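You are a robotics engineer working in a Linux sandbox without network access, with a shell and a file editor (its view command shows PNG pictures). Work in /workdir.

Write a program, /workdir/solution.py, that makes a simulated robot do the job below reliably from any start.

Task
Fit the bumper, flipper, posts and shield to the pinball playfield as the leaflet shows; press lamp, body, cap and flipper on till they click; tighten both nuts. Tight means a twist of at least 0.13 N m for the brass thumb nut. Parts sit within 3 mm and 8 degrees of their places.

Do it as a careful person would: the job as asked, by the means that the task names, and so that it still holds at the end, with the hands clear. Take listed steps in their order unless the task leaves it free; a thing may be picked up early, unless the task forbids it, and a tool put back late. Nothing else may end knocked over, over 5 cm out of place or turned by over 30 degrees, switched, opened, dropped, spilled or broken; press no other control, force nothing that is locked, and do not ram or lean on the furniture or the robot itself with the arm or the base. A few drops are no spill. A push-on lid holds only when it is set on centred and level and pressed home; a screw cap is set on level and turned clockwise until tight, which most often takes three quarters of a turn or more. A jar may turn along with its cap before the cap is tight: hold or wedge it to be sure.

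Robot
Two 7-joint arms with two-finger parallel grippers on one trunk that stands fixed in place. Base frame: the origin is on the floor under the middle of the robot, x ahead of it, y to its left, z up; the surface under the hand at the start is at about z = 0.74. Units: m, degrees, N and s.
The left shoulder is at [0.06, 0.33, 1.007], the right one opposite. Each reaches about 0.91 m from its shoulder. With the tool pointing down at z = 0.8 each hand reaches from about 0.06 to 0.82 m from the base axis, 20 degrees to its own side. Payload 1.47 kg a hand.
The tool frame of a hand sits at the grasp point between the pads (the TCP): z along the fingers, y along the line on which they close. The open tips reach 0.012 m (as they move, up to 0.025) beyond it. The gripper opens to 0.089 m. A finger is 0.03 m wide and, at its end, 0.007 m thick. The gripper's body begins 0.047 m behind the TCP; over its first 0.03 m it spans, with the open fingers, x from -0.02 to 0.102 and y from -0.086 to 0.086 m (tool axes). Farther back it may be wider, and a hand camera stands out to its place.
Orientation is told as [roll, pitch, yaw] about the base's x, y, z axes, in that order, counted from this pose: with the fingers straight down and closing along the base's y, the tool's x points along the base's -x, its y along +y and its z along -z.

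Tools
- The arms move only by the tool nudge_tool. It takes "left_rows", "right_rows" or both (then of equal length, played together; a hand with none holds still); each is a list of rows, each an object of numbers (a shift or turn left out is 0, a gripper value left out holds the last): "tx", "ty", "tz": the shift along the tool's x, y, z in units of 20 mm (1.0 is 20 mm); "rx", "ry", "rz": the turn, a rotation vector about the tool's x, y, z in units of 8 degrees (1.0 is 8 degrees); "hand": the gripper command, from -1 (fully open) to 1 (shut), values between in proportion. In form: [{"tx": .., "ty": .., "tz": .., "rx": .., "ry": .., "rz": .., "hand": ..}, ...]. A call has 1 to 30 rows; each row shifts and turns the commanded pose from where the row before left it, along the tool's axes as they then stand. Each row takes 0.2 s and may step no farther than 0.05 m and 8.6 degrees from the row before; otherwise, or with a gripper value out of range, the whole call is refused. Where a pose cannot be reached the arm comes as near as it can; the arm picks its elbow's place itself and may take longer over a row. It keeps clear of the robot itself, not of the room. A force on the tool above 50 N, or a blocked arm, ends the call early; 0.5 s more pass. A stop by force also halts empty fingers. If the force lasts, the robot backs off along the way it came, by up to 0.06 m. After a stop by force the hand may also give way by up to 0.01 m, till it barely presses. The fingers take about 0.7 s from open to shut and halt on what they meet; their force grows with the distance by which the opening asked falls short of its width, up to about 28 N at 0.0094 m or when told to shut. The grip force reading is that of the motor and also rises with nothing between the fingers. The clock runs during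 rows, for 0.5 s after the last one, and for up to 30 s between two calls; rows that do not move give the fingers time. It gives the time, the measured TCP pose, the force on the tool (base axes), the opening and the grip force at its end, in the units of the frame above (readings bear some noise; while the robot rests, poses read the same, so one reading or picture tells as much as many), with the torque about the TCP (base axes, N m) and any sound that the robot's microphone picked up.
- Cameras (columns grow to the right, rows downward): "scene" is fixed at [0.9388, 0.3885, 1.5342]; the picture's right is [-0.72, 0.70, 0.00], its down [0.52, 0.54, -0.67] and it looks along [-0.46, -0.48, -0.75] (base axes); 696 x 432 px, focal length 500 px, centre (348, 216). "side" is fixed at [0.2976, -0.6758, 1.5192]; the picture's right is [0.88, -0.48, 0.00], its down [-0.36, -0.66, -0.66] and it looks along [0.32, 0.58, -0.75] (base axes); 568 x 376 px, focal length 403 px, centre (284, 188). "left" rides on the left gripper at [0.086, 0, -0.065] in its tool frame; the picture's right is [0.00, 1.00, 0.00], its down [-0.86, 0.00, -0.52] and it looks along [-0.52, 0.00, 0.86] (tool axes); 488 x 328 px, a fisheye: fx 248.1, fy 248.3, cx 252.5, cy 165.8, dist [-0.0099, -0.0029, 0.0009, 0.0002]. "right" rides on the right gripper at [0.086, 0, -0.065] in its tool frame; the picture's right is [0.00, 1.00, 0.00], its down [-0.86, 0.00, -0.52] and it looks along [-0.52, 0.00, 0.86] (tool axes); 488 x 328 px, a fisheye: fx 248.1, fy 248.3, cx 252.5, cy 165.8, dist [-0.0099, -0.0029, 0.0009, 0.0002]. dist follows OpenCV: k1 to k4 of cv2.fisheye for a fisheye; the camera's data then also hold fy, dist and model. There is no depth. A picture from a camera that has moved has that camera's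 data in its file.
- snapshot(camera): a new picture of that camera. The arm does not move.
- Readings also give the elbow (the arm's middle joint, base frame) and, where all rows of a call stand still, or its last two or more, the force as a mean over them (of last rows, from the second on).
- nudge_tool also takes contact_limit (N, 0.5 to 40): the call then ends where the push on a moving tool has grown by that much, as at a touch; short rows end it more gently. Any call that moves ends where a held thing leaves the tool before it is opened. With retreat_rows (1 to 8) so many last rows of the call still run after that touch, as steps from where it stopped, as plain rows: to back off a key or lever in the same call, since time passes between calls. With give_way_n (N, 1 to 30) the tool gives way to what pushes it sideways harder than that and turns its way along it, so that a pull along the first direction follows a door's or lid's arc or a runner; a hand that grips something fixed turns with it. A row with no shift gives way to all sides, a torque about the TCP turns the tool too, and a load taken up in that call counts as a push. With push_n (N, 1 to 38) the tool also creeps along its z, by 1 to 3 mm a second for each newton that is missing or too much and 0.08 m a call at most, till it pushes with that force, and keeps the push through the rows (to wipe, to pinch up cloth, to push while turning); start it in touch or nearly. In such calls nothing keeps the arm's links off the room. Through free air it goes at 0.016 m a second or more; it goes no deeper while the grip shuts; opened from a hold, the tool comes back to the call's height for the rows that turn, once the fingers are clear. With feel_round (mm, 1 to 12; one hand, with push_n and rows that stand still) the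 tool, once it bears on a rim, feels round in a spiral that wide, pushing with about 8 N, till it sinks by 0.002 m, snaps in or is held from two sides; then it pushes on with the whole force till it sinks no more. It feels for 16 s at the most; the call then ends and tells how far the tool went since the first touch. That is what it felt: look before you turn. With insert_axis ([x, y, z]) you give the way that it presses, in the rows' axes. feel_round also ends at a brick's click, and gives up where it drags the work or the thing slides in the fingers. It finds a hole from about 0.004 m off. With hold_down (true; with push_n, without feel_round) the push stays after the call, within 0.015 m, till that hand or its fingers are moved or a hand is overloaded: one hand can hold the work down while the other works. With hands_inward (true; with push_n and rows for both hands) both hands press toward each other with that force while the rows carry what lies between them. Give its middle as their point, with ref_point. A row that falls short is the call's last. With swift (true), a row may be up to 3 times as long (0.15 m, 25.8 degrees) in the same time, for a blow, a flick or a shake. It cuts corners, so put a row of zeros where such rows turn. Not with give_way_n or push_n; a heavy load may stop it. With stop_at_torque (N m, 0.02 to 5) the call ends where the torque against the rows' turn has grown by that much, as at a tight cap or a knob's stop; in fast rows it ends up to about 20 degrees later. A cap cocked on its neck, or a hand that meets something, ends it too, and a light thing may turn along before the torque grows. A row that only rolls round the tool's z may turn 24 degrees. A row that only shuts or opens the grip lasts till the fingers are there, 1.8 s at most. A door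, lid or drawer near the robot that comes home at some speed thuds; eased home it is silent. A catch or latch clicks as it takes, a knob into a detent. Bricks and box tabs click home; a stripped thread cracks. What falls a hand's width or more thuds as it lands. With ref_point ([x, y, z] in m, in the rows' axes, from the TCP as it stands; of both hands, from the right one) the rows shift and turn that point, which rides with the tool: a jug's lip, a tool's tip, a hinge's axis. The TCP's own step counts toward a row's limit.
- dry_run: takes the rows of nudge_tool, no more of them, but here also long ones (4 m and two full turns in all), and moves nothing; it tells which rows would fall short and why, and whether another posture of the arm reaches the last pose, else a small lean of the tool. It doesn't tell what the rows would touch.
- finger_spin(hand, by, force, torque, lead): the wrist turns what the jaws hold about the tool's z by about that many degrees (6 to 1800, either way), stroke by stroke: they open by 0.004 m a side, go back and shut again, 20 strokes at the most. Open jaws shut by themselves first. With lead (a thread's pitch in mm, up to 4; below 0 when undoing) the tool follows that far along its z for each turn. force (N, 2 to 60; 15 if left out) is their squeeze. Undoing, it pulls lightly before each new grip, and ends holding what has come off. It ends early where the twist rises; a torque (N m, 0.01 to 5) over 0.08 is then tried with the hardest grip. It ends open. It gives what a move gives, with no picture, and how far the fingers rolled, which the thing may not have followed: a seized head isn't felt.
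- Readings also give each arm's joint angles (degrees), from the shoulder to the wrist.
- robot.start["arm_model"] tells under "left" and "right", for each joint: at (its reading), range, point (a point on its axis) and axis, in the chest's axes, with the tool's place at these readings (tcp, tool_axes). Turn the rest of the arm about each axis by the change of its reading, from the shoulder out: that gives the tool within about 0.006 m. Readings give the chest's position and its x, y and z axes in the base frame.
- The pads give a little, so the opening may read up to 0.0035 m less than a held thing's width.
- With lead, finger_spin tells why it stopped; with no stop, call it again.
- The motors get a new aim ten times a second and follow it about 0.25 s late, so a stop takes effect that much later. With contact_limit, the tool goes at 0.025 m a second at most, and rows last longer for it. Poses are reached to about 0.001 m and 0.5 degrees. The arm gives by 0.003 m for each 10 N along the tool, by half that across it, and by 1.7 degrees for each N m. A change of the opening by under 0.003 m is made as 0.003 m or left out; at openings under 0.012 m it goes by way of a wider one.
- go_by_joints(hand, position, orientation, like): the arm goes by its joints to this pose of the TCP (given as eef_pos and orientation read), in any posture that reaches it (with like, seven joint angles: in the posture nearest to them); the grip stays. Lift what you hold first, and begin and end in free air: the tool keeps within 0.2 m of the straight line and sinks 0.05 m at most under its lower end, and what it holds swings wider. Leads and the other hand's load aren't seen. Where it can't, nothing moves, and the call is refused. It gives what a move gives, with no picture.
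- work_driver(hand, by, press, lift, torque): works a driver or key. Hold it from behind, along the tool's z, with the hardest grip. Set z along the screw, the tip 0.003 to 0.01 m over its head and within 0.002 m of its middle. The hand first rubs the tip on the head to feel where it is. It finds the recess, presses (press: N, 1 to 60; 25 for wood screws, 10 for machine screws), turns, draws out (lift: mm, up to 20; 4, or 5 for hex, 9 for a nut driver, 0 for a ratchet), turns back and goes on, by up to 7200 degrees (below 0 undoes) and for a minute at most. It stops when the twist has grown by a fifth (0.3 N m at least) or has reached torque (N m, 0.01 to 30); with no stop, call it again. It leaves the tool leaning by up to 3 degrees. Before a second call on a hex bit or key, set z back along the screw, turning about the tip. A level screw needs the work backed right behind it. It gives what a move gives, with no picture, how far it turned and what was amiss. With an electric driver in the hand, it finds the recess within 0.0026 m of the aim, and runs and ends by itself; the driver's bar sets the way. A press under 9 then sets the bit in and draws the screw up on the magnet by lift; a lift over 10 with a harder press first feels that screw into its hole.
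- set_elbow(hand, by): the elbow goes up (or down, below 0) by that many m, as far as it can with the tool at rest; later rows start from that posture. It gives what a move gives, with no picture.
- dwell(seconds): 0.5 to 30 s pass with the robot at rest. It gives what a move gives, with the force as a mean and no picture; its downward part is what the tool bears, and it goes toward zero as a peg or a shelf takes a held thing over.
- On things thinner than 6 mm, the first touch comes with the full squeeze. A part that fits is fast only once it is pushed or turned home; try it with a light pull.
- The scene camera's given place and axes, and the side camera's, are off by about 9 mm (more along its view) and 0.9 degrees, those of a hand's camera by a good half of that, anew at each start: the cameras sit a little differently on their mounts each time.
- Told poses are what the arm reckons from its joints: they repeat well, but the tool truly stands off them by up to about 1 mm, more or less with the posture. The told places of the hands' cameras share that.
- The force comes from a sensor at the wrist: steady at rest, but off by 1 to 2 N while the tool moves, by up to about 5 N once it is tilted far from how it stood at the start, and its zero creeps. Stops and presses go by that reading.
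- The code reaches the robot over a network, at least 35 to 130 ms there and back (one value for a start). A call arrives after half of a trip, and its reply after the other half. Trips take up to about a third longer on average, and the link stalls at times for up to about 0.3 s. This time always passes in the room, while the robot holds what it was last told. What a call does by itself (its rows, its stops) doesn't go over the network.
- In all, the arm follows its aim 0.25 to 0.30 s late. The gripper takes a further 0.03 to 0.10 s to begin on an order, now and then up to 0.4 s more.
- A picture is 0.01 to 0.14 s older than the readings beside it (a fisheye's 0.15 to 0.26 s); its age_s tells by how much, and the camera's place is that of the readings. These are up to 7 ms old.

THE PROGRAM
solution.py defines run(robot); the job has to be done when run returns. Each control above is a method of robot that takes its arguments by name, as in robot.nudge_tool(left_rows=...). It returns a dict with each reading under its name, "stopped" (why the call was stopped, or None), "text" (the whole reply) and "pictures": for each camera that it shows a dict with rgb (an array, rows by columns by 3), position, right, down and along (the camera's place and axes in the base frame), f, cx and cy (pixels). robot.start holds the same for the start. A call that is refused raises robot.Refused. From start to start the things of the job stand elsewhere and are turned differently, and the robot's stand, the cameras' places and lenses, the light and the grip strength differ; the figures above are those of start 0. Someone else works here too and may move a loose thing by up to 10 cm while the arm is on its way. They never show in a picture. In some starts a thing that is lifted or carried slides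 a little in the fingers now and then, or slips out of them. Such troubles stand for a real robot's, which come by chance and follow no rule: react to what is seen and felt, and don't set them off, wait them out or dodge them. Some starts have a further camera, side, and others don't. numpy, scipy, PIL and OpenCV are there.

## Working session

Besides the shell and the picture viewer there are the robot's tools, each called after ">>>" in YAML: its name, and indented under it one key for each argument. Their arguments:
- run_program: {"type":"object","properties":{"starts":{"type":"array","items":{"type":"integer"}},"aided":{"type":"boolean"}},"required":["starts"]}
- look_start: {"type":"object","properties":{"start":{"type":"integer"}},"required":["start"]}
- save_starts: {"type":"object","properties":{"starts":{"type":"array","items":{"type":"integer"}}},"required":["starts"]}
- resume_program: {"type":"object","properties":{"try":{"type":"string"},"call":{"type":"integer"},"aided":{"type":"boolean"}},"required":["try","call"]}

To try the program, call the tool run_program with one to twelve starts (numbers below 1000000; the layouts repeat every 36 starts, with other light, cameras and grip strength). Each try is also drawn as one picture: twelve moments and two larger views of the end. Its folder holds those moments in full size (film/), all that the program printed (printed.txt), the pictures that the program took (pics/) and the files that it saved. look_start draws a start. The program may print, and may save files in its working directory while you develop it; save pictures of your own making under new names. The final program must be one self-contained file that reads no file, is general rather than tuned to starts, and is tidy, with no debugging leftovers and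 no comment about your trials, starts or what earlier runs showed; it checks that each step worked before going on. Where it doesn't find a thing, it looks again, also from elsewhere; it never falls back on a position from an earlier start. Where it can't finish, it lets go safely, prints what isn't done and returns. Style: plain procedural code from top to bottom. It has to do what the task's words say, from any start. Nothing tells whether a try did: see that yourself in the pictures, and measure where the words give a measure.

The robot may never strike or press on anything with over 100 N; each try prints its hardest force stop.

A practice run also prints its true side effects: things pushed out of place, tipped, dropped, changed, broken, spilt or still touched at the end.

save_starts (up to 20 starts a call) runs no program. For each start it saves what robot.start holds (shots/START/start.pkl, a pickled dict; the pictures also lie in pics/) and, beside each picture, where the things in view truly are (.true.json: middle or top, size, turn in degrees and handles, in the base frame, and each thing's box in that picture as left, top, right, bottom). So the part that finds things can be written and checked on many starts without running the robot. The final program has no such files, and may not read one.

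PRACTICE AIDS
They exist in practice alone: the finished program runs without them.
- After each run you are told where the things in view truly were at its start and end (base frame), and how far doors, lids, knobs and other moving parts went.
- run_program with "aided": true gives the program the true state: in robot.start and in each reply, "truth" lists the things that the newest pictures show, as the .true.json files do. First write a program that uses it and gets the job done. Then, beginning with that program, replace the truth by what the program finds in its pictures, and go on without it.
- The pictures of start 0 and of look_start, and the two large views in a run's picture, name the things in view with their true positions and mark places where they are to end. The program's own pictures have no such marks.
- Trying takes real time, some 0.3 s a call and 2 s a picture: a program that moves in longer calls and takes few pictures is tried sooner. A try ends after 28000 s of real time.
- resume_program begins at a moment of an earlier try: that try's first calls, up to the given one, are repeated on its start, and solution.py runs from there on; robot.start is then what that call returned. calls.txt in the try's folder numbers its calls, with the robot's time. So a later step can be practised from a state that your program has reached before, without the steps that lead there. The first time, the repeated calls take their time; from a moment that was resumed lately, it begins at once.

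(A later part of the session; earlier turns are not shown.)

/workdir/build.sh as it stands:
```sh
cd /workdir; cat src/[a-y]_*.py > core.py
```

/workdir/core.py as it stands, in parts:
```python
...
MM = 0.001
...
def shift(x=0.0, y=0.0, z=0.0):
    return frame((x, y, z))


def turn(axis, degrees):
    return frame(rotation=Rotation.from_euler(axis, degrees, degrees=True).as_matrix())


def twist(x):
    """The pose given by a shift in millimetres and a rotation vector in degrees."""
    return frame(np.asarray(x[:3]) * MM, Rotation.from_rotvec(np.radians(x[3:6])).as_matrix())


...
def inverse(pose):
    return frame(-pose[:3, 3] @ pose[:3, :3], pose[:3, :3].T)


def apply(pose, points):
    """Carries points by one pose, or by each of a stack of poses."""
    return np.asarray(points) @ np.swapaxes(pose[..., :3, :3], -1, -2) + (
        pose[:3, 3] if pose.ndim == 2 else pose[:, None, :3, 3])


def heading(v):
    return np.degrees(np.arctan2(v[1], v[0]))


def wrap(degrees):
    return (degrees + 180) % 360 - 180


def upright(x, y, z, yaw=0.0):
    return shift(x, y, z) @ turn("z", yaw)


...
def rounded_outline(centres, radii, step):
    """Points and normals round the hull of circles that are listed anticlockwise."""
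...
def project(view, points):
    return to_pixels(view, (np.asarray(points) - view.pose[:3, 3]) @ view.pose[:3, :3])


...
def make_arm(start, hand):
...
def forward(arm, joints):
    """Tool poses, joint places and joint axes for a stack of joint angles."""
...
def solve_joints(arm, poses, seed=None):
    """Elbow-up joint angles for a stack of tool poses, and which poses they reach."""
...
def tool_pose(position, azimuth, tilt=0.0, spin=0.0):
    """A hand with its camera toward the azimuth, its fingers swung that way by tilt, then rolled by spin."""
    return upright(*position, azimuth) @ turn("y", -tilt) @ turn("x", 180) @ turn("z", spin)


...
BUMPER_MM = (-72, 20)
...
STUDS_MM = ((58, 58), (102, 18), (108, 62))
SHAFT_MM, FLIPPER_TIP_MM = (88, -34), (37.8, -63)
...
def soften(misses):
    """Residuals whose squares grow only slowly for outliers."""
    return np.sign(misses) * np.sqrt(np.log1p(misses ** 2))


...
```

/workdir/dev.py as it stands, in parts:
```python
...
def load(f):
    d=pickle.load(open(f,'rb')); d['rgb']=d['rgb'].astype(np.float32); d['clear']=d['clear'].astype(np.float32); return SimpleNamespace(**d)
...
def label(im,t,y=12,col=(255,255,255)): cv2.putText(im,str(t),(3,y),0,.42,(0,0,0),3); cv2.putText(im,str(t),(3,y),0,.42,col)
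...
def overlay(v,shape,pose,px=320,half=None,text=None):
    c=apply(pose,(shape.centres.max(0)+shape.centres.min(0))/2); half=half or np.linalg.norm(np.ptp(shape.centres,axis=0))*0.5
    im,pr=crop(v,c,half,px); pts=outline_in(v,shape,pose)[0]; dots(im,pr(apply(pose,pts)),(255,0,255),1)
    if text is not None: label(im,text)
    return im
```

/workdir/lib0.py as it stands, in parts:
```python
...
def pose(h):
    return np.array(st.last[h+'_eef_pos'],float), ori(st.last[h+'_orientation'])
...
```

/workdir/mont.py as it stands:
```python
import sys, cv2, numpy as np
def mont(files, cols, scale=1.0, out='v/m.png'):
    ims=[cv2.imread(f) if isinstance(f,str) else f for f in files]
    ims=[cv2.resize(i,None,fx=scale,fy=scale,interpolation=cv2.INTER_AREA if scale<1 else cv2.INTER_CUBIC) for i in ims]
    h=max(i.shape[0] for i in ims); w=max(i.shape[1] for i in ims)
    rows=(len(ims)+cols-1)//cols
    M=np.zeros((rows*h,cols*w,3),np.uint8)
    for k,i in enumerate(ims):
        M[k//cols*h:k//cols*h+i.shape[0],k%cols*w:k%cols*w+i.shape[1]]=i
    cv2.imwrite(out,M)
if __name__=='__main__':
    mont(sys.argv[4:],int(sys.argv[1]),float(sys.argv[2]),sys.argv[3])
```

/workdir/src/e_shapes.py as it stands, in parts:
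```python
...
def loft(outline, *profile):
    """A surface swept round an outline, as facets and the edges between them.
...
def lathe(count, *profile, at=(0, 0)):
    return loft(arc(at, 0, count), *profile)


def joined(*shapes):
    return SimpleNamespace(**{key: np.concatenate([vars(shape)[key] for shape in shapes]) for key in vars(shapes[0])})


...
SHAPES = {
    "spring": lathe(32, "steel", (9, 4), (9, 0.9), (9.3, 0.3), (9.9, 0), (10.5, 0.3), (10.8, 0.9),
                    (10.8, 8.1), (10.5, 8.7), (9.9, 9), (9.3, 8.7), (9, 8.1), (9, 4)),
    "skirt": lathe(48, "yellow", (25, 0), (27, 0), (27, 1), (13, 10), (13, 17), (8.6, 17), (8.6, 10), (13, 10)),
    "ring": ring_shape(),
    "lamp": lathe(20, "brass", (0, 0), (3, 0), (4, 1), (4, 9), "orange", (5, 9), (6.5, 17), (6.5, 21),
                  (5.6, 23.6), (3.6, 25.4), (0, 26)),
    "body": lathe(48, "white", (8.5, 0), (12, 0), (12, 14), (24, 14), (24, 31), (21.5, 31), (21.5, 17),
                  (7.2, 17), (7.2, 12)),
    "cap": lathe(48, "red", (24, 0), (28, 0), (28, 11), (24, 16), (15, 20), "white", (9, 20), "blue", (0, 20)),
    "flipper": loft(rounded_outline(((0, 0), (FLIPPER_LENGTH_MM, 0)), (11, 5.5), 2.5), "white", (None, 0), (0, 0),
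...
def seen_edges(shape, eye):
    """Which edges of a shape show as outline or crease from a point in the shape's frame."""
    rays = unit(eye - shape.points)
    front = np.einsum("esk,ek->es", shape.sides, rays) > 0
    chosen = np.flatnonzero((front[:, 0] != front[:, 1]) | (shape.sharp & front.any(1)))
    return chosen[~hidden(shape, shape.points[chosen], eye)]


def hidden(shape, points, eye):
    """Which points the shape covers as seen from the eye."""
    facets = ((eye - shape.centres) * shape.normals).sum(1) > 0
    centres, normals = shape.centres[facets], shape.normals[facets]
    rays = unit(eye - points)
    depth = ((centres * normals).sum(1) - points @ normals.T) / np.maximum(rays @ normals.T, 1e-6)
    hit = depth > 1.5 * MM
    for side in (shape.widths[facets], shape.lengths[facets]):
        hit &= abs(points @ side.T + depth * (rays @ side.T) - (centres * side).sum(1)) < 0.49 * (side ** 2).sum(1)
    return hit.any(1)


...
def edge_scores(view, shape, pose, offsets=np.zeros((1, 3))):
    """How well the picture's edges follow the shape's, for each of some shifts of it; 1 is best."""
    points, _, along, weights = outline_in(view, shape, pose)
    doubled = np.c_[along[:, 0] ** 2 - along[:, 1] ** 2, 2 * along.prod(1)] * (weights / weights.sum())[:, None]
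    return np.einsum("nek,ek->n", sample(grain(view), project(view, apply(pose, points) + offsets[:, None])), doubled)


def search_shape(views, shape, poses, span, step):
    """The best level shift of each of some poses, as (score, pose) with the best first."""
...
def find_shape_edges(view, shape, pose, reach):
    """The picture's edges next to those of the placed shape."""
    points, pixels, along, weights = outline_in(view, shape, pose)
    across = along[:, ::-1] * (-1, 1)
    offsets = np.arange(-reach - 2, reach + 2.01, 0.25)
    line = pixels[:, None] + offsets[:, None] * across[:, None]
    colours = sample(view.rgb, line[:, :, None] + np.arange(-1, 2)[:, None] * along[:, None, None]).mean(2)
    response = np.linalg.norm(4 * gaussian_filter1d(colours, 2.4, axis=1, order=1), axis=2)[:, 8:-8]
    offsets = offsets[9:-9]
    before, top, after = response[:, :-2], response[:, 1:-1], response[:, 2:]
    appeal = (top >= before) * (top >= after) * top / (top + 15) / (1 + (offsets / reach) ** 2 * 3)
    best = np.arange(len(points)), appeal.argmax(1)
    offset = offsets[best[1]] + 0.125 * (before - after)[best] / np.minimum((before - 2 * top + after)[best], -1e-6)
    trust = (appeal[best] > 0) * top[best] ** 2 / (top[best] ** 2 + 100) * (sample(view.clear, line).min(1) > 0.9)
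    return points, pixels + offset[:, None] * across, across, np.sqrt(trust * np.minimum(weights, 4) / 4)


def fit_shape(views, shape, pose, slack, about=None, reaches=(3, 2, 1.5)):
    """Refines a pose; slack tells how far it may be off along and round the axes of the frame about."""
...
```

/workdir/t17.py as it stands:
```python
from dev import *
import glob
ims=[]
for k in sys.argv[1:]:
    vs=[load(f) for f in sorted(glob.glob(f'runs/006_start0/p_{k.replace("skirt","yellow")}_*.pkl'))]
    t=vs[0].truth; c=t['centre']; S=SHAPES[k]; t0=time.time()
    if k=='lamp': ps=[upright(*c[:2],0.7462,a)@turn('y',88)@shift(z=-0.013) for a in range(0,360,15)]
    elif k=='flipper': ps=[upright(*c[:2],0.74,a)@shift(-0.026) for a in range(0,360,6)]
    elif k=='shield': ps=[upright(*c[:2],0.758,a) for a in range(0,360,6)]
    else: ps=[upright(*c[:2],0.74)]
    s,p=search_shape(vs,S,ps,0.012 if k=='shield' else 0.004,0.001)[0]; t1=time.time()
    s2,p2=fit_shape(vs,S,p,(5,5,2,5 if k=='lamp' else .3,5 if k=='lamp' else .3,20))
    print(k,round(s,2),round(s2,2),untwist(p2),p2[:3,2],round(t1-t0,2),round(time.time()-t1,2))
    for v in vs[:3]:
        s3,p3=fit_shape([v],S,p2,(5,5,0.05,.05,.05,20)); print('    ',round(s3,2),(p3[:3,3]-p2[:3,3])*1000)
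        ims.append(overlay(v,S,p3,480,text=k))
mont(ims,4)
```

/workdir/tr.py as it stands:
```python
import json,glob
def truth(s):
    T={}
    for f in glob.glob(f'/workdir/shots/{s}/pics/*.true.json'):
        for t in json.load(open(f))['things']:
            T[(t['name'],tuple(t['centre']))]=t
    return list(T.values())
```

View /workdir/v/m.png

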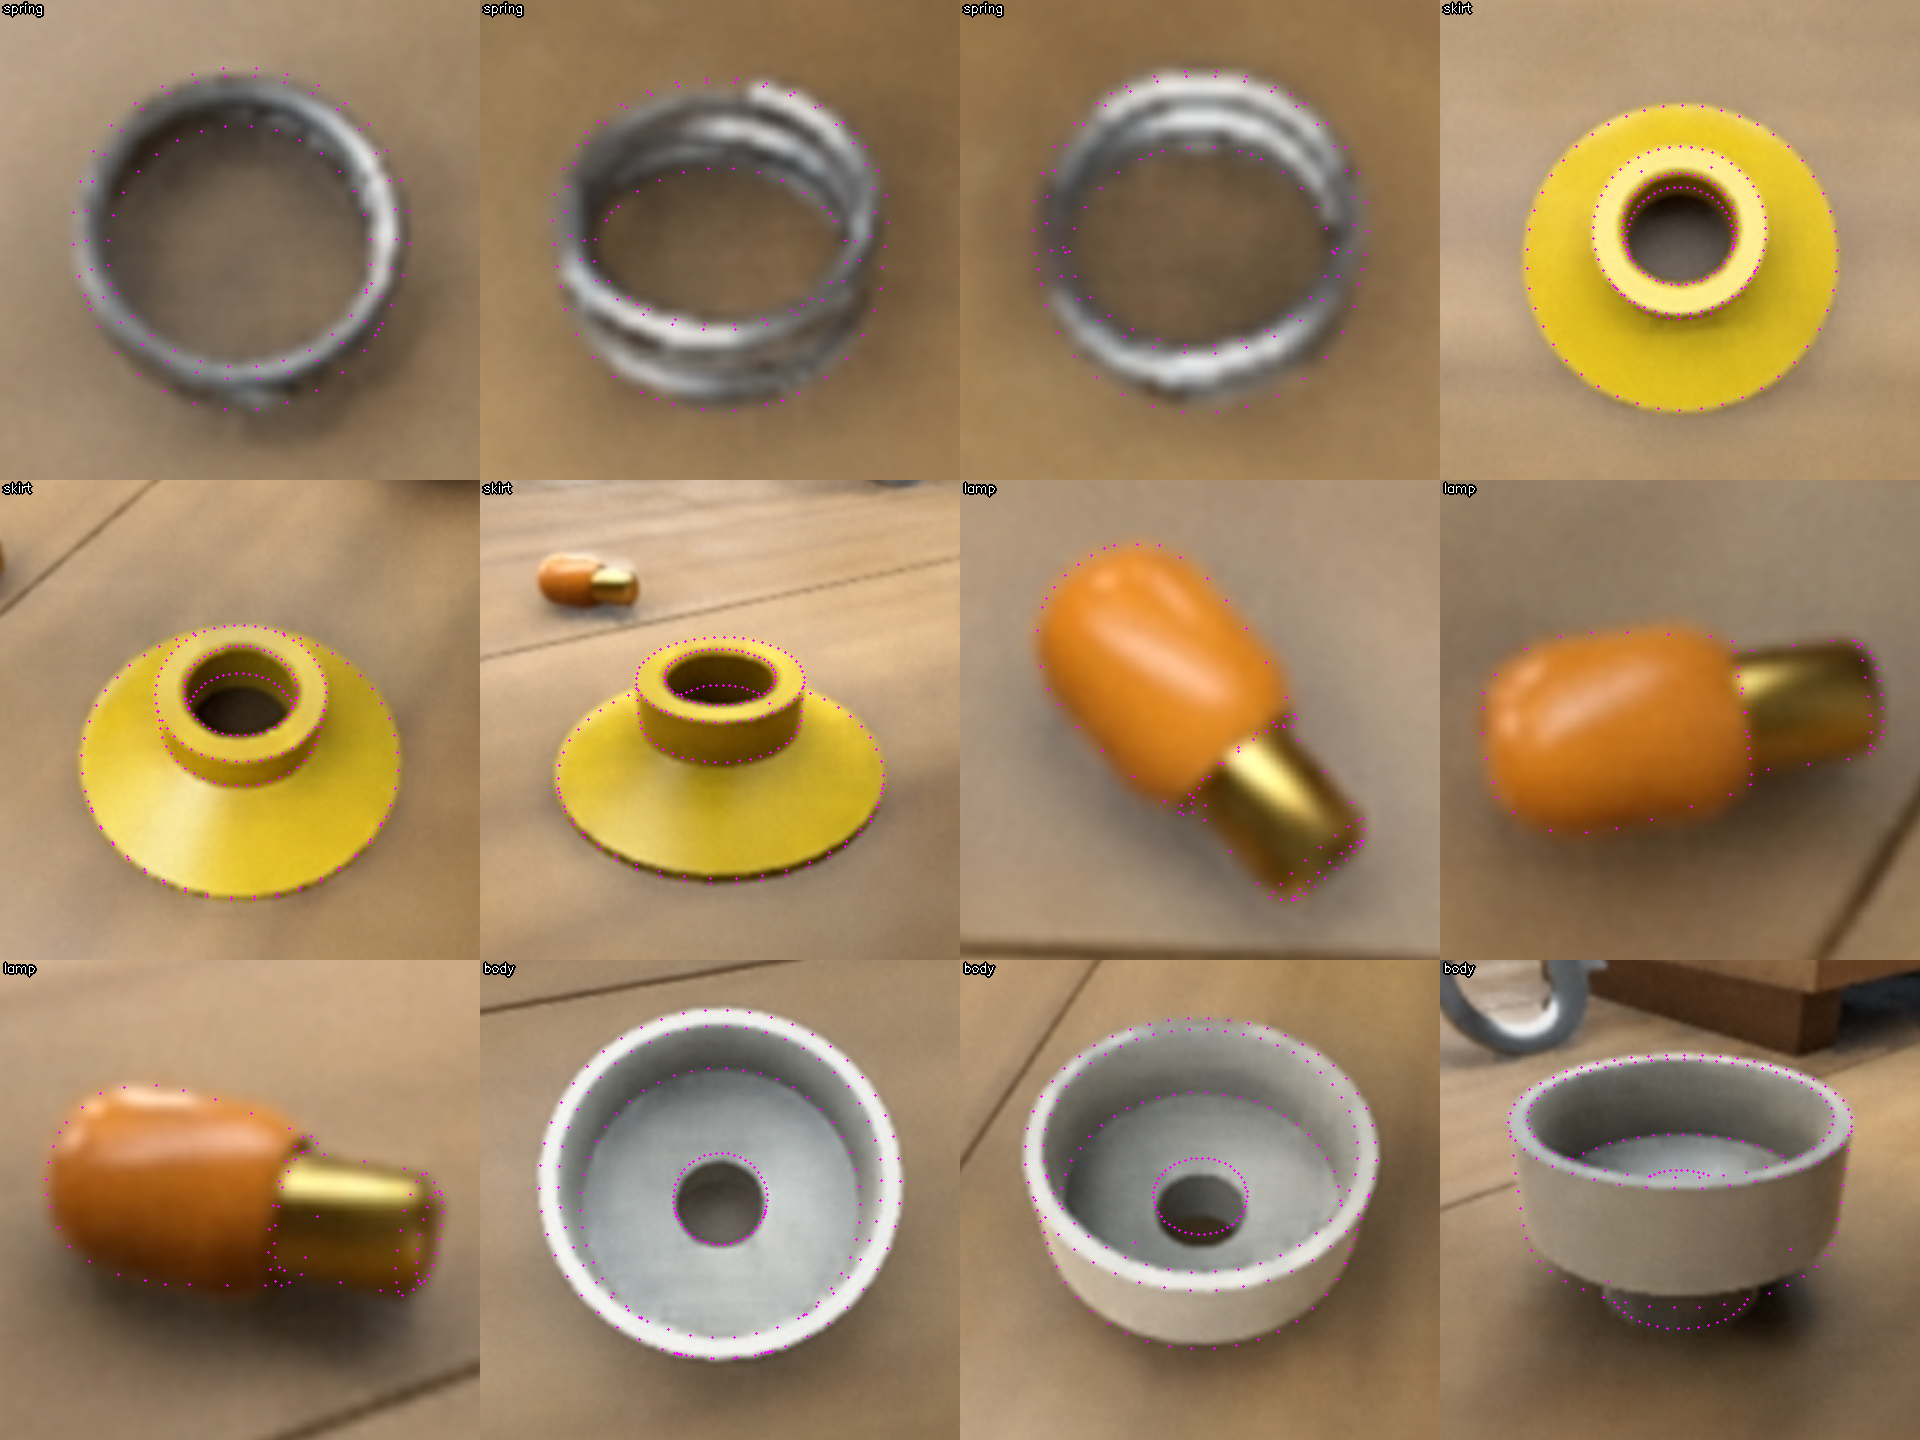

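```bash
cd /workdir && sed -i 's/< 0.49 \*/< 0.52 */' src/e_shapes.py && ./build.sh && python3 t17.py cap post nut shield flipper
```

```text
cap 0.73 0.74 [482.925 -49.825 740.589  -0.165  -0.095  -1.856] [-0.002  0.003  1.   ] 0.04 0.06
     0.88 [-0.008 -0.029 -0.001]
     0.66 [-0.025  0.139  0.001]
     0.68 [ 0.007 -0.282 -0.001]
post 0.67 0.69 [ 445.983 -198.412  740.253   -0.136    0.247   -1.417] [0.004 0.002 1.   ] 0.04 0.13
     0.68 [-0.082 -0.073  0.006]
     0.71 [0.213 0.003 0.008]
     0.69 [-0.124 -0.07   0.013]
nut 0.83 0.87 [ 512.139 -452.814  740.389    0.13    -0.24    -0.272] [-0.004 -0.002  1.   ] 0.03 0.13
     0.94 [-0.062 -0.124  0.012]
     0.89 [0.161 0.103 0.012]
     0.77 [-0.218 -0.024 -0.002]
shield 0.66 0.71 [ 596.27  -308.505  759.183    0.641   -0.147  -91.261] [-0.009 -0.005  1.   ] 1.4 0.11
     0.63 [-0.037  0.099  0.006]
     0.75 [0.873 0.782 0.018]
     0.87 [-0.153 -0.261  0.054]
flipper 0.67 0.77 [ 447.712 -293.144  739.8     -1.404    0.954 -157.302] [ 0.019 -0.008  1.   ] 0.9 0.1
     0.8 [-0.084  0.074 -0.043]
     0.75 [ 0.306 -0.052 -0.021]
```

View /workdir/v/m.png

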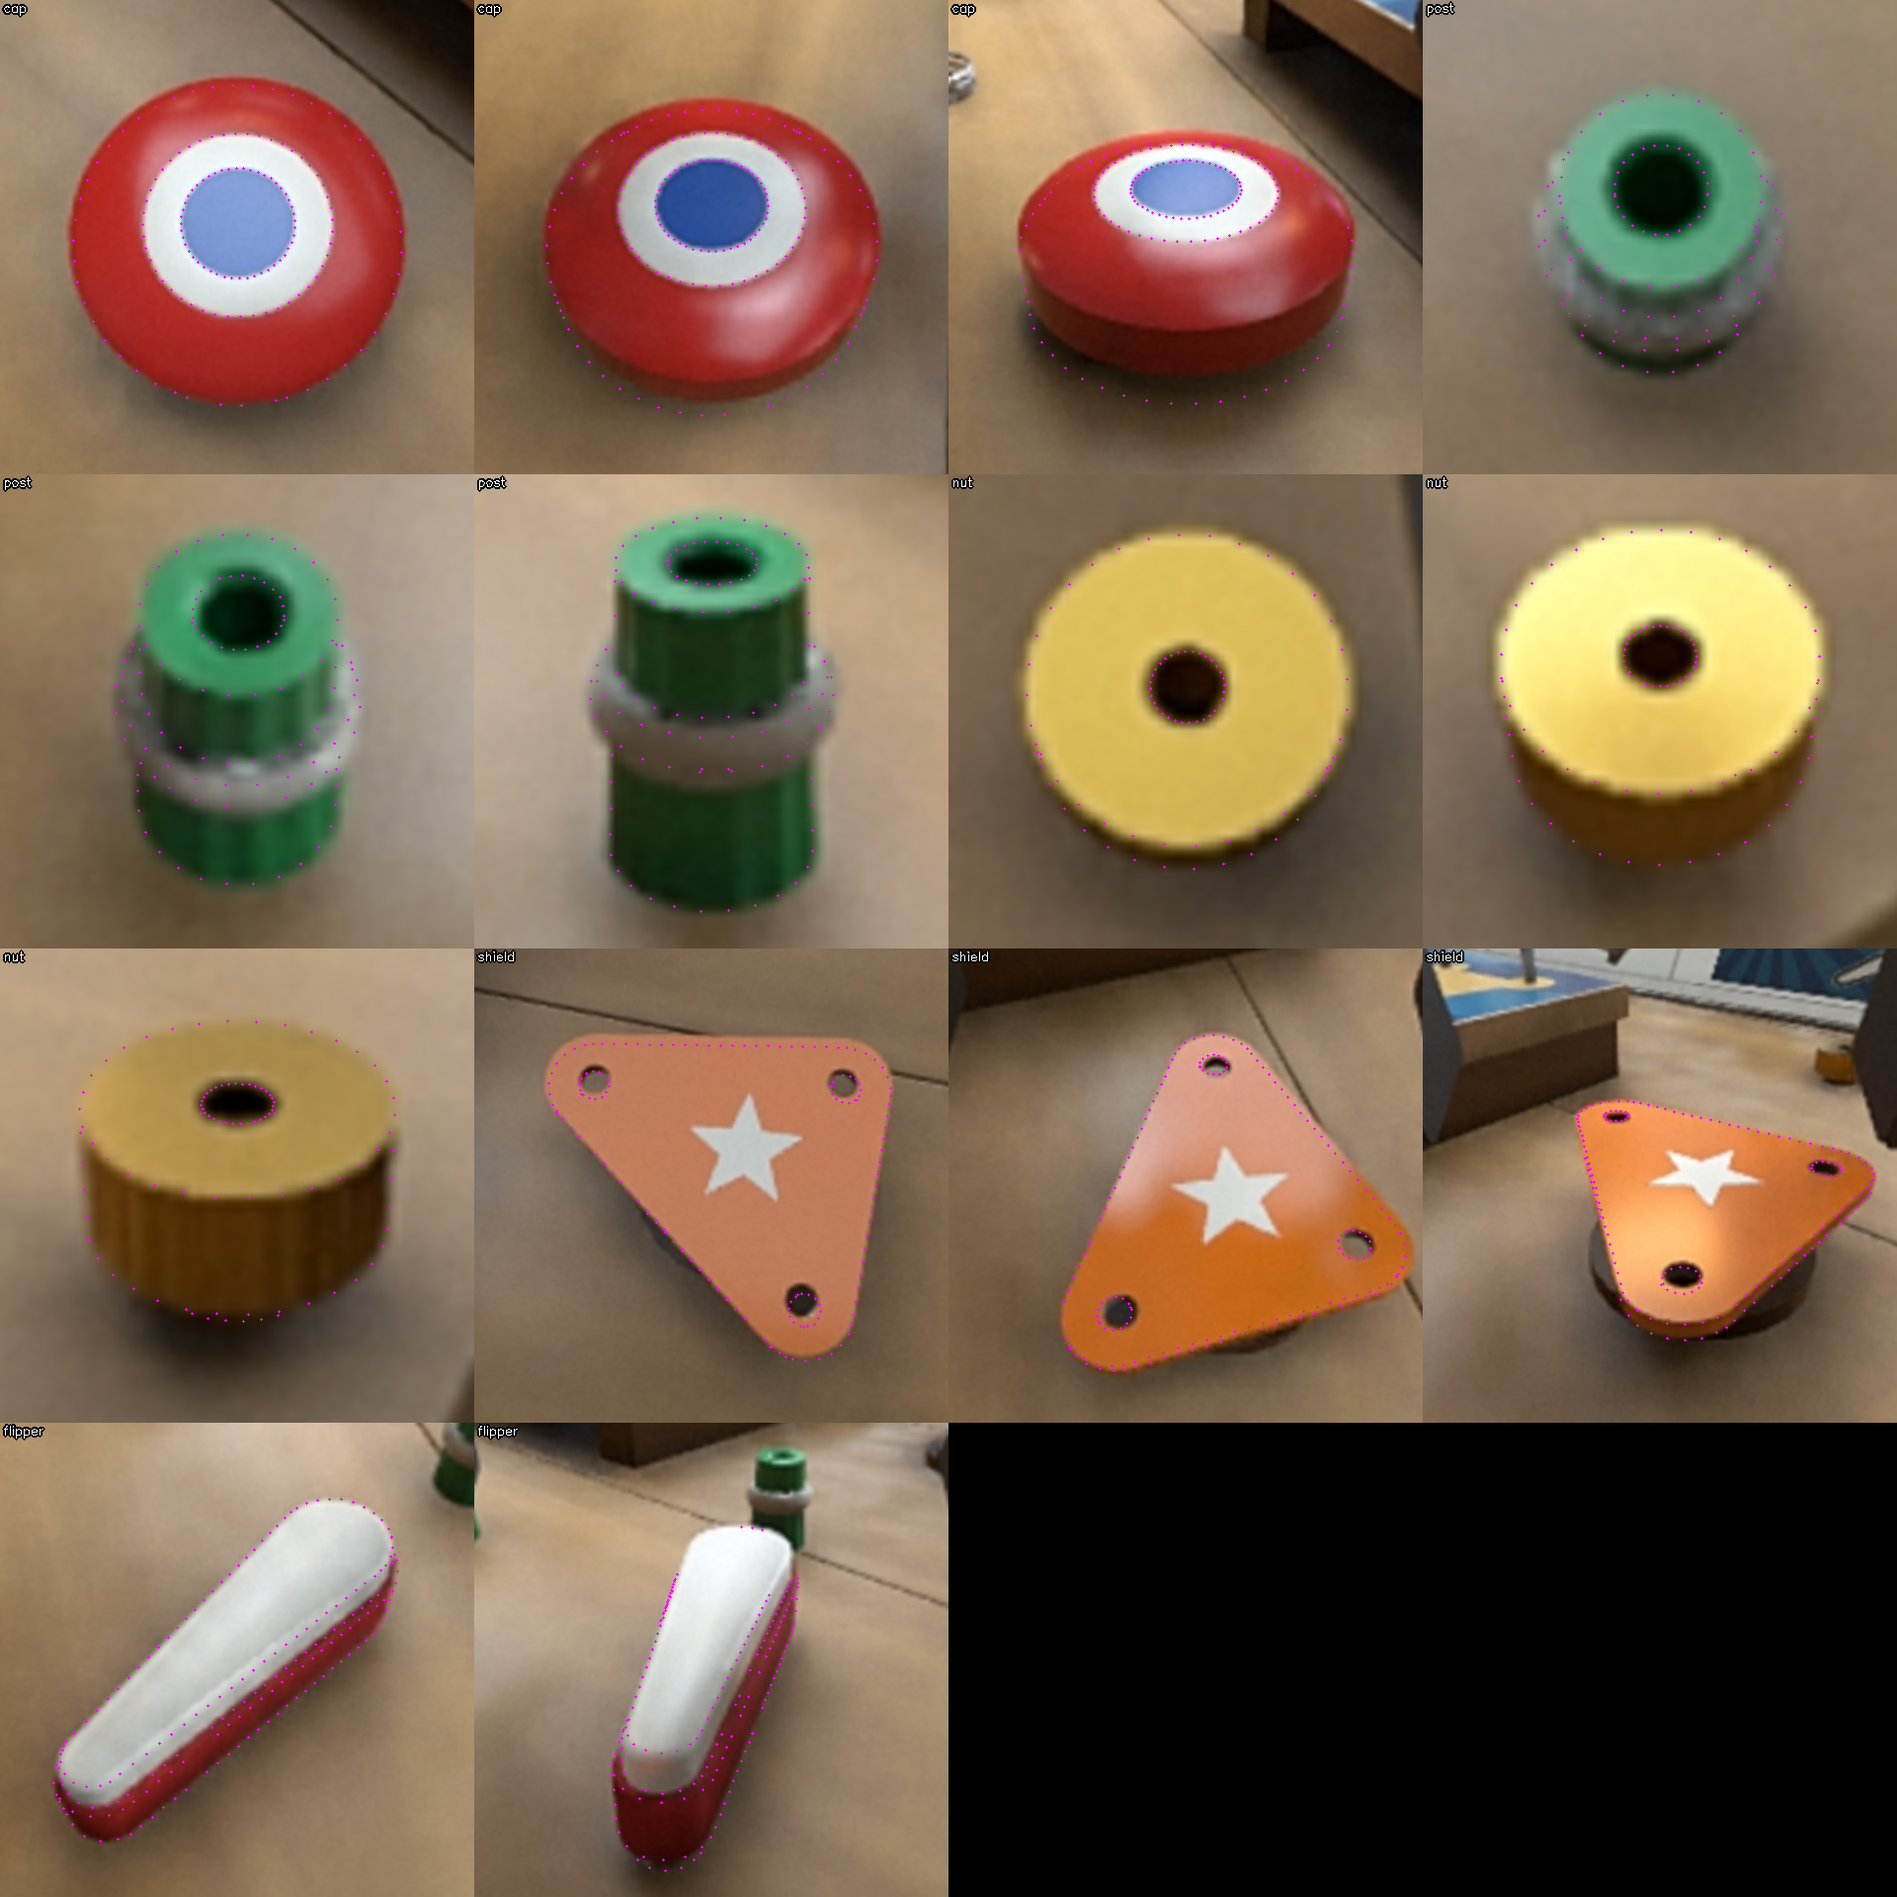

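```bash
cd /workdir && python3 - <<'E'
s=open('src/e_shapes.py').read()
s=s.replace('''(8.6, 17), (8.6, 10), (13, 10)),''','''(8.7, 17), (8.7, 7), (13, 7)),''')
s=s.replace('''(4, 9), "orange", (5, 9), (6.5, 17), (6.5, 21),
                  (5.6, 23.6), (3.6, 25.4), (0, 26)),''','''(4, 9), "orange", (6.5, 13), (6.5, 21),
                  (5.8, 23.4), (4.2, 25), (0, 26)),''')
s=s.replace('''(12, 0), (12, 14), (24, 14), (24, 31), (21.5, 31), (21.5, 17),
                  (7.2, 17), (7.2, 12)),''','''(12, 0), (12, 10), (24, 15.5), (24, 31), (21.5, 31), (21.5, 17),
                  (7.1, 14), (7.1, 8)),''')
s=s.replace('''"red", (24, 0), (28, 0), (28, 11), (24, 16), (15, 20), "white", (9, 20), "blue", (0, 20)),''','''"red", (18, 0), (21, 0), (21, 5), (28, 5), (28, 15), (23, 18), (15, 20.3),
                 "white", (9, 20.4), "blue", (0, 20.4)),''')
s=s.replace('''    return points, pixels + offset[:, None] * across, across, np.sqrt(trust * np.minimum(weights, 4) / 4)''','''    found = pixels + offset[:, None] * across
    beside = abs(found @ along.T - (pixels * along).sum(1)) < weights / 2 + 0.2
    nearer = abs(found @ across.T - (pixels * across).sum(1)) < abs(offset)[:, None] - 0.3
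    trust *= ~(beside & nearer & (abs(along @ along.T) > 0.9)).any(1)
    return points, found, across, np.sqrt(trust * np.minimum(weights, 4) / 4)''')
open('src/e_shapes.py','w').write(s)
E
./build.sh; cat >> dev.py <<'E'
def tune(make,p0,sets,slack=(3,3,3,5,5,5),rounds=4,sig=1.5):
    "sets: list of [views,pose]; fits shape parameters"
    p=np.array(p0,float)+0.013
    for it in range(rounds):
        S=make(p); D=[]
        for i in range(len(p)):
            for e in (1e-4,-1e-4):
                q=p.copy(); q[i]+=e; S2=make(q)
                if len(S2.points)==len(S.points): break
            D.append((S2.points-S.points)/e)
        D=np.array(D); E=[]
        for k,st in enumerate(sets):
            st[1]=fit_shape(st[0],S,st[1],slack)[1]
            for v in st[0]:
                ch=seen_edges(S,apply(inverse(st[1]),v.pose[:3,3])); E.append((k,v,D[:,ch],find_shape_edges(v,S,st[1],3 if it<2 else 1.5)))
        def cost(x):
            d=x[:len(p)]; T=[st[1]@twist(x[len(p)+6*k:][:6]) for k,st in enumerate(sets)]
            return np.concatenate([(p+d-p0)/sig,x[len(p):]/3]+[w*soften(2*((project(v,apply(T[k],P+np.tensordot(d,DD,1)))-px)*ac).sum(1)) for k,v,DD,(P,px,ac,w) in E])
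        x=least_squares(cost,np.zeros(len(p)+6*len(sets)),method='lm',max_nfev=300).x; p+=x[:len(p)]
        for k,st in enumerate(sets): st[1]=st[1]@twist(x[len(p)+6*k:][:6])
        print(p.round(2),[round(float(np.mean([edge_scores(v,make(p),st[1])[0] for v in st[0]])),3) for st in sets])
    return make(p)
E
cat > t18.py <<'E'
from dev import *
import glob
def make(p):
    ri,z0,z1,ro,z2,top,leg,eo,ew,ez0,ez1,lr=p
    pieces = [lathe(48, "steel", (ri, (z0+z1)/2), (ri, z0), (ro, z2), (ro, top), (ri, z1), (ri, (z0+z1)/2))]
    for sg in (-1,1):
        ear = np.array([(eo, ew), (28, ew), (28, -ew), (eo, -ew)]) * sg
        pieces.append(loft(rounded_outline(ear, (0.1,) * 4, 3), "steel", (None, ez0), (0, ez0), (0, ez1), (None, ez1)))
        pieces.append(lathe(10, "steel", (0, 0), (1.2, 0.4), (lr, 2), (lr, ez0), at=(sg*leg, 0)))
    return joined(*pieces)
sets=[]
for s in (0,21,11,3):
    vs=[load(f) for f in sorted(glob.glob(f'runs/007_start{s}/p_ring_*.pkl'))]; t=vs[0].truth
    ps=[upright(*t['centre'],t['yaw']+a)@turn('x',t['tilt'])@shift(z=-0.022) for a in (0,180)]
    sc,p=search_shape(vs,SHAPES['ring'],ps,0.002,0.001)[0]; print(sc); sets.append([vs,p])
S=tune(make,[17,35.5,38,28,41,44,33,37,4,41,44,2],sets)
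for vs,p in sets: print(apply(p,[0,0,0.022]),p[:3,3],np.degrees(np.arccos(p[2,2])))
mont([overlay(vs[i],S,p,400) for vs,p in sets for i in (3,6,8)],4)
E
python3 t18.py
```

```text
0.5491751537277119
0.619891844689027
0.5388672313939618
0.6347734438115628
[16.85 36.97 39.77 28.03 41.29 44.31 33.02 36.81  3.72 41.44 44.12  2.2 ] [0.624, 0.662, 0.626, 0.709]
[16.91 37.18 40.12 28.05 41.26 44.31 33.   36.8   3.68 41.49 44.09  2.23] [0.632, 0.663, 0.633, 0.712]
[16.92 37.18 40.12 28.06 41.25 44.3  32.99 36.84  3.7  41.47 44.03  2.26] [0.632, 0.661, 0.634, 0.712]
[16.92 37.18 40.13 28.06 41.26 44.31 32.99 36.86  3.73 41.47 43.97  2.27] [0.631, 0.661, 0.635, 0.714]
[0.657 0.109 0.753] [0.675 0.107 0.741] 56.594230644708496
[0.654 0.401 0.766] [0.656 0.401 0.744] 3.414392352858171
[0.677 0.379 0.758] [0.67 0.39 0.74] 35.948500522258634
[0.627 0.627 0.762] [0.627 0.627 0.74 ] 0.092957589807287
```

View /workdir/v/m.png

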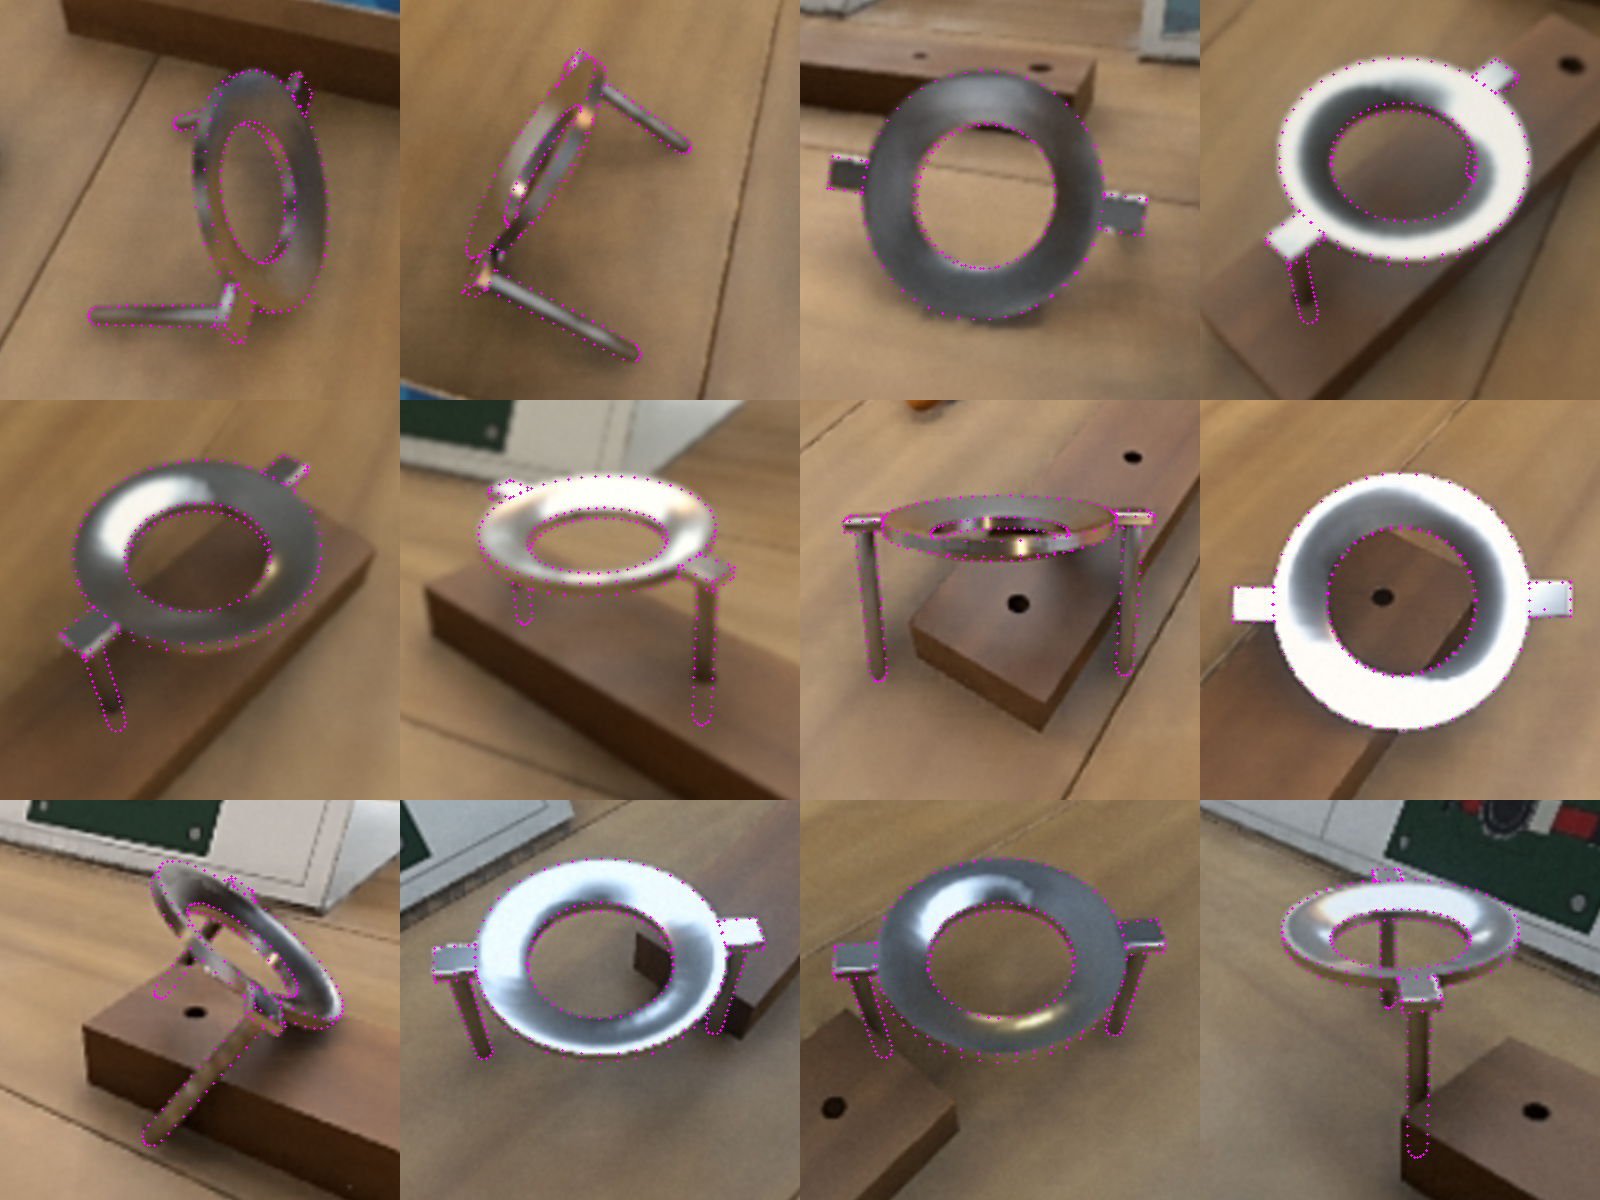

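```bash
cd /workdir && python3 - <<'E'
from dev import *
from tr import truth
import collections
C=collections.Counter()
for s in range(36):
    for t in truth(s): C[(t['name'],tuple(t['size']))]+=1
for k,v in C.items(): print(k,v)
st=pickle.load(open('shots/0/start.pkl','rb')); a=make_arm(st,'left')
q,ok=solve_joints(a,tool_pose((0.7,0.33,0.76),0,20)[None]); T,P,A=forward(a,q); print(q,P[0],a.limits.T)
for t in truth(0):
    if 'flipper' in t['name'] or 'block' in t['name'] or 'play' in t['name']: print(t)
print(st.keys())
E
```

```text
('pinball playfield piece', (0.27, 0.17, 0.07)) 36
('skirt spring', (0.021, 0.022, 0.009)) 36
('yellow bumper skirt', (0.053, 0.054, 0.017)) 36
('kicker ring', (0.074, 0.056, 0.044)) 36
('green star post', (0.015, 0.016, 0.024)) 108
('orange slingshot shield', (0.068, 0.062, 0.003)) 36
('orange bumper lamp', (0.013, 0.013, 0.026)) 36
('white bumper body', (0.047, 0.048, 0.031)) 36
('red bumper cap', (0.056, 0.056, 0.02)) 36
('flipper bat', (0.069, 0.047, 0.022)) 36
('brass thumb nut', (0.019, 0.02, 0.013)) 72
('round oak rest', (0.048, 0.048, 0.018)) 24
('drilled oak block', (0.15, 0.04, 0.018)) 19
('cracked player', (0.075, 0.017, 0.02)) 8
('pinball leaflet', (0.42, 0.193, 0.265)) 1
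[[ -0.007  38.802  -0.001 106.288  -0.005  14.909  -0.004]] [[0.06  0.33  1.007]
 [0.06  0.33  1.007]
 [0.244 0.33  1.235]
 [0.285 0.33  1.202]
 [0.544 0.33  0.966]
 [0.544 0.33  0.966]
 [0.649 0.33  0.901]] [[-175. -116. -175.   -3. -175.  -95. -175.]
 [ 175.  118.  175.  181.  175.  178.  175.]]
{'name': 'pinball playfield piece', 'centre': [0.619, -0.082, 0.775], 'size': [0.27, 0.17, 0.07], 'yaw': -98.0, 'tilt': 0, 'foot_top_z': [0.74, 0.81], 'box': [100, 158, 228, 242]}
{'name': 'flipper bat', 'centre': [0.424, -0.303, 0.751], 'size': [0.069, 0.047, 0.022], 'yaw': -8.0, 'tilt': 0, 'foot_top_z': [0.74, 0.762], 'box': [47, 102, 74, 140]}
dict_keys(['stopped', 'text', 'clock', 'left_eef_pos', 'left_orientation', 'left_force', 'left_ft_torque', 'left_opening', 'left_finger_force', 'left_joint angles', 'left_elbow', 'right_eef_pos', 'right_orientation', 'right_force', 'right_ft_torque', 'right_opening', 'right_finger_force', 'right_joint angles', 'right_elbow', 'chest position', 'chest axes', 'pictures', 'arm_model'])
```

>>> save_starts:
  starts: [36,37,45,73]

```text
shots/36: start.pkl, pics/000_scene.true.json, pics/000_right.true.json, pics/000_left.true.json, pics/000_side.true.json
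shots/37: start.pkl, pics/000_scene.true.json, pics/000_right.true.json, pics/000_left.true.json, pics/000_side.true.json
shots/45: start.pkl, pics/000_scene.true.json, pics/000_right.true.json, pics/000_left.true.json, pics/000_side.true.json
shots/73: start.pkl, pics/000_scene.true.json, pics/000_right.true.json, pics/000_left.true.json, pics/000_side.true.json
```

```bash
cd /workdir && python3 - <<'E'
from dev import *
from tr import truth
for s in (0,36,1,37,73,9,45):
    T=truth(s); print(s,[(t['centre'],t['yaw'],t['tilt']) for n in ('playfield','kicker','lamp') for t in T if n in t['name']])
for s in range(36):
    t=[t for t in truth(s) if 'playfield' in t['name']][0]; b=upright(*t['centre'][:2],0.774,t['yaw']); o=[]
    for p in (BUMPER_MM,SHAFT_MM)+STUDS_MM[1:]:
        P=apply(b,np.r_[np.array(p)*MM,0]); d=[np.hypot(P[0]-.06,P[1]-y) for y in (.33,-.33)]; o.append(min(d))
    if max(o)>0.69:
        P=apply(b,np.r_[np.array(BUMPER_MM)*MM,0]); print(s,np.array(o),[(round(np.hypot(P[0]-.06,P[1]-y),2),round(wrap(2*(heading(P-(.06,y,0))-t['yaw']))/2)) for y in (.33,-.33)])
st=pickle.load(open('shots/0/start.pkl','rb')); a=make_arm(st,'left')
for z in (0.76,0.82,0.86,0.9):
    r=np.arange(0.6,0.95,0.002); print(z,[round(r[solve_joints(a,np.array([tool_pose((0.06+x,0.33,z),0,t) for x in r]))[1]].max(),3) for t in (0,10,20,30,45,60)])
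E
```

```text
0 [([0.619, -0.082, 0.775], -98.0, 0), ([0.656, 0.109, 0.753], -97.0, 57), ([0.59, 0.273, 0.746], -146.0, 90)]
36 [([0.619, -0.082, 0.775], -98.0, 0), ([0.656, 0.109, 0.753], -97.0, 57), ([0.59, 0.273, 0.746], -146.0, 90)]
1 [([0.684, 0.064, 0.775], -82.0, 0), ([0.637, 0.273, 0.753], 111.0, 57), ([0.61, 0.4, 0.746], 160.0, 90)]
37 [([0.684, 0.065, 0.775], -82.0, 0), ([0.637, 0.273, 0.753], 111.0, 57), ([0.61, 0.401, 0.746], 160.0, 90)]
73 [([0.684, 0.065, 0.775], -82.0, 0), ([0.637, 0.273, 0.753], 111.0, 57), ([0.61, 0.401, 0.746], 160.0, 90)]
9 [([0.653, 0.054, 0.775], -7.0, 0), ([0.701, 0.307, 0.758], 12.0, 36), ([0.534, 0.362, 0.746], 145.0, 90)]
45 [([0.653, 0.054, 0.775], -7.0, 0), ([0.701, 0.307, 0.758], 12.0, 36), ([0.534, 0.362, 0.746], 145.0, 90)]
1 [0.662 0.674 0.72  0.76 ] [(np.float64(0.66), 65), (np.float64(0.79), -62)]
2 [0.688 0.611 0.655 0.696] [(np.float64(0.69), 65), (np.float64(0.73), -59)]
7 [0.713 0.597 0.642 0.683] [(np.float64(0.72), 65), (np.float64(0.71), -60)]
9 [0.579 0.748 0.747 0.743] [(np.float64(0.58), -18), (np.float64(0.67), 45)]
12 [0.703 0.572 0.61  0.647] [(np.float64(0.7), 75), (np.float64(0.71), -50)]
13 [0.716 0.603 0.645 0.684] [(np.float64(0.72), 70), (np.float64(0.73), -56)]
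16 [0.556 0.724 0.719 0.711] [(np.float64(0.56), -24), (np.float64(0.65), 42)]
18 [0.656 0.631 0.663 0.696] [(np.float64(0.66), 83), (np.float64(0.78), -43)]
21 [0.61  0.648 0.698 0.737] [(np.float64(0.61), 66), (np.float64(0.8), -60)]
25 [0.59  0.722 0.691 0.662] [(np.float64(0.78), 63), (np.float64(0.59), -62)]
26 [0.719 0.593 0.635 0.674] [(np.float64(0.74), 71), (np.float64(0.72), -55)]
28 [0.734 0.659 0.707 0.749] [(np.float64(0.73), 62), (np.float64(0.76), -66)]
30 [0.638 0.613 0.653 0.691] [(np.float64(0.64), 71), (np.float64(0.75), -53)]
32 [0.706 0.573 0.566 0.534] [(np.float64(0.74), -23), (np.float64(0.71), 31)]
33 [0.659 0.694 0.744 0.784] [(np.float64(0.66), 67), (np.float64(0.83), -62)]
35 [0.761 0.648 0.686 0.722] [(np.float64(0.76), 80), (np.float64(0.79), -50)]
0.76 [np.float64(0.724), np.float64(0.766), np.float64(0.804), np.float64(0.834), np.float64(0.864), np.float64(0.872)]
0.82 [np.float64(0.722), np.float64(0.766), np.float64(0.804), np.float64(0.838), np.float64(0.874), np.float64(0.888)]
0.86 [np.float64(0.718), np.float64(0.762), np.float64(0.802), np.float64(0.838), np.float64(0.876), np.float64(0.894)]
0.9 [np.float64(0.71), np.float64(0.754), np.float64(0.796), np.float64(0.834), np.float64(0.876), np.float64(0.898)]
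```

```bash
cd /workdir && python3 - <<'E'
from dev import *
ims=[]
for s in (0,8,11,20,32):
    st=pickle.load(open(f'shots/{s}/start.pkl','rb'))
    for c in ('scene','left','right'):
        im=st['pictures'][c]['rgb'][...,::-1].copy(); im=cv2.resize(im,None,fx=328/im.shape[0],fy=328/im.shape[0],interpolation=cv2.INTER_AREA); label(im,f'{s} {c}'); ims.append(im)
    print(st['pictures']['scene']['position'])
mont(ims,3)
E
```

```text
[0.939 0.389 1.534]
[0.06  0.841 1.533]
[ 0.305 -0.641  1.53 ]
[ 0.38  -0.737  1.521]
[0.065 0.695 1.208]
```

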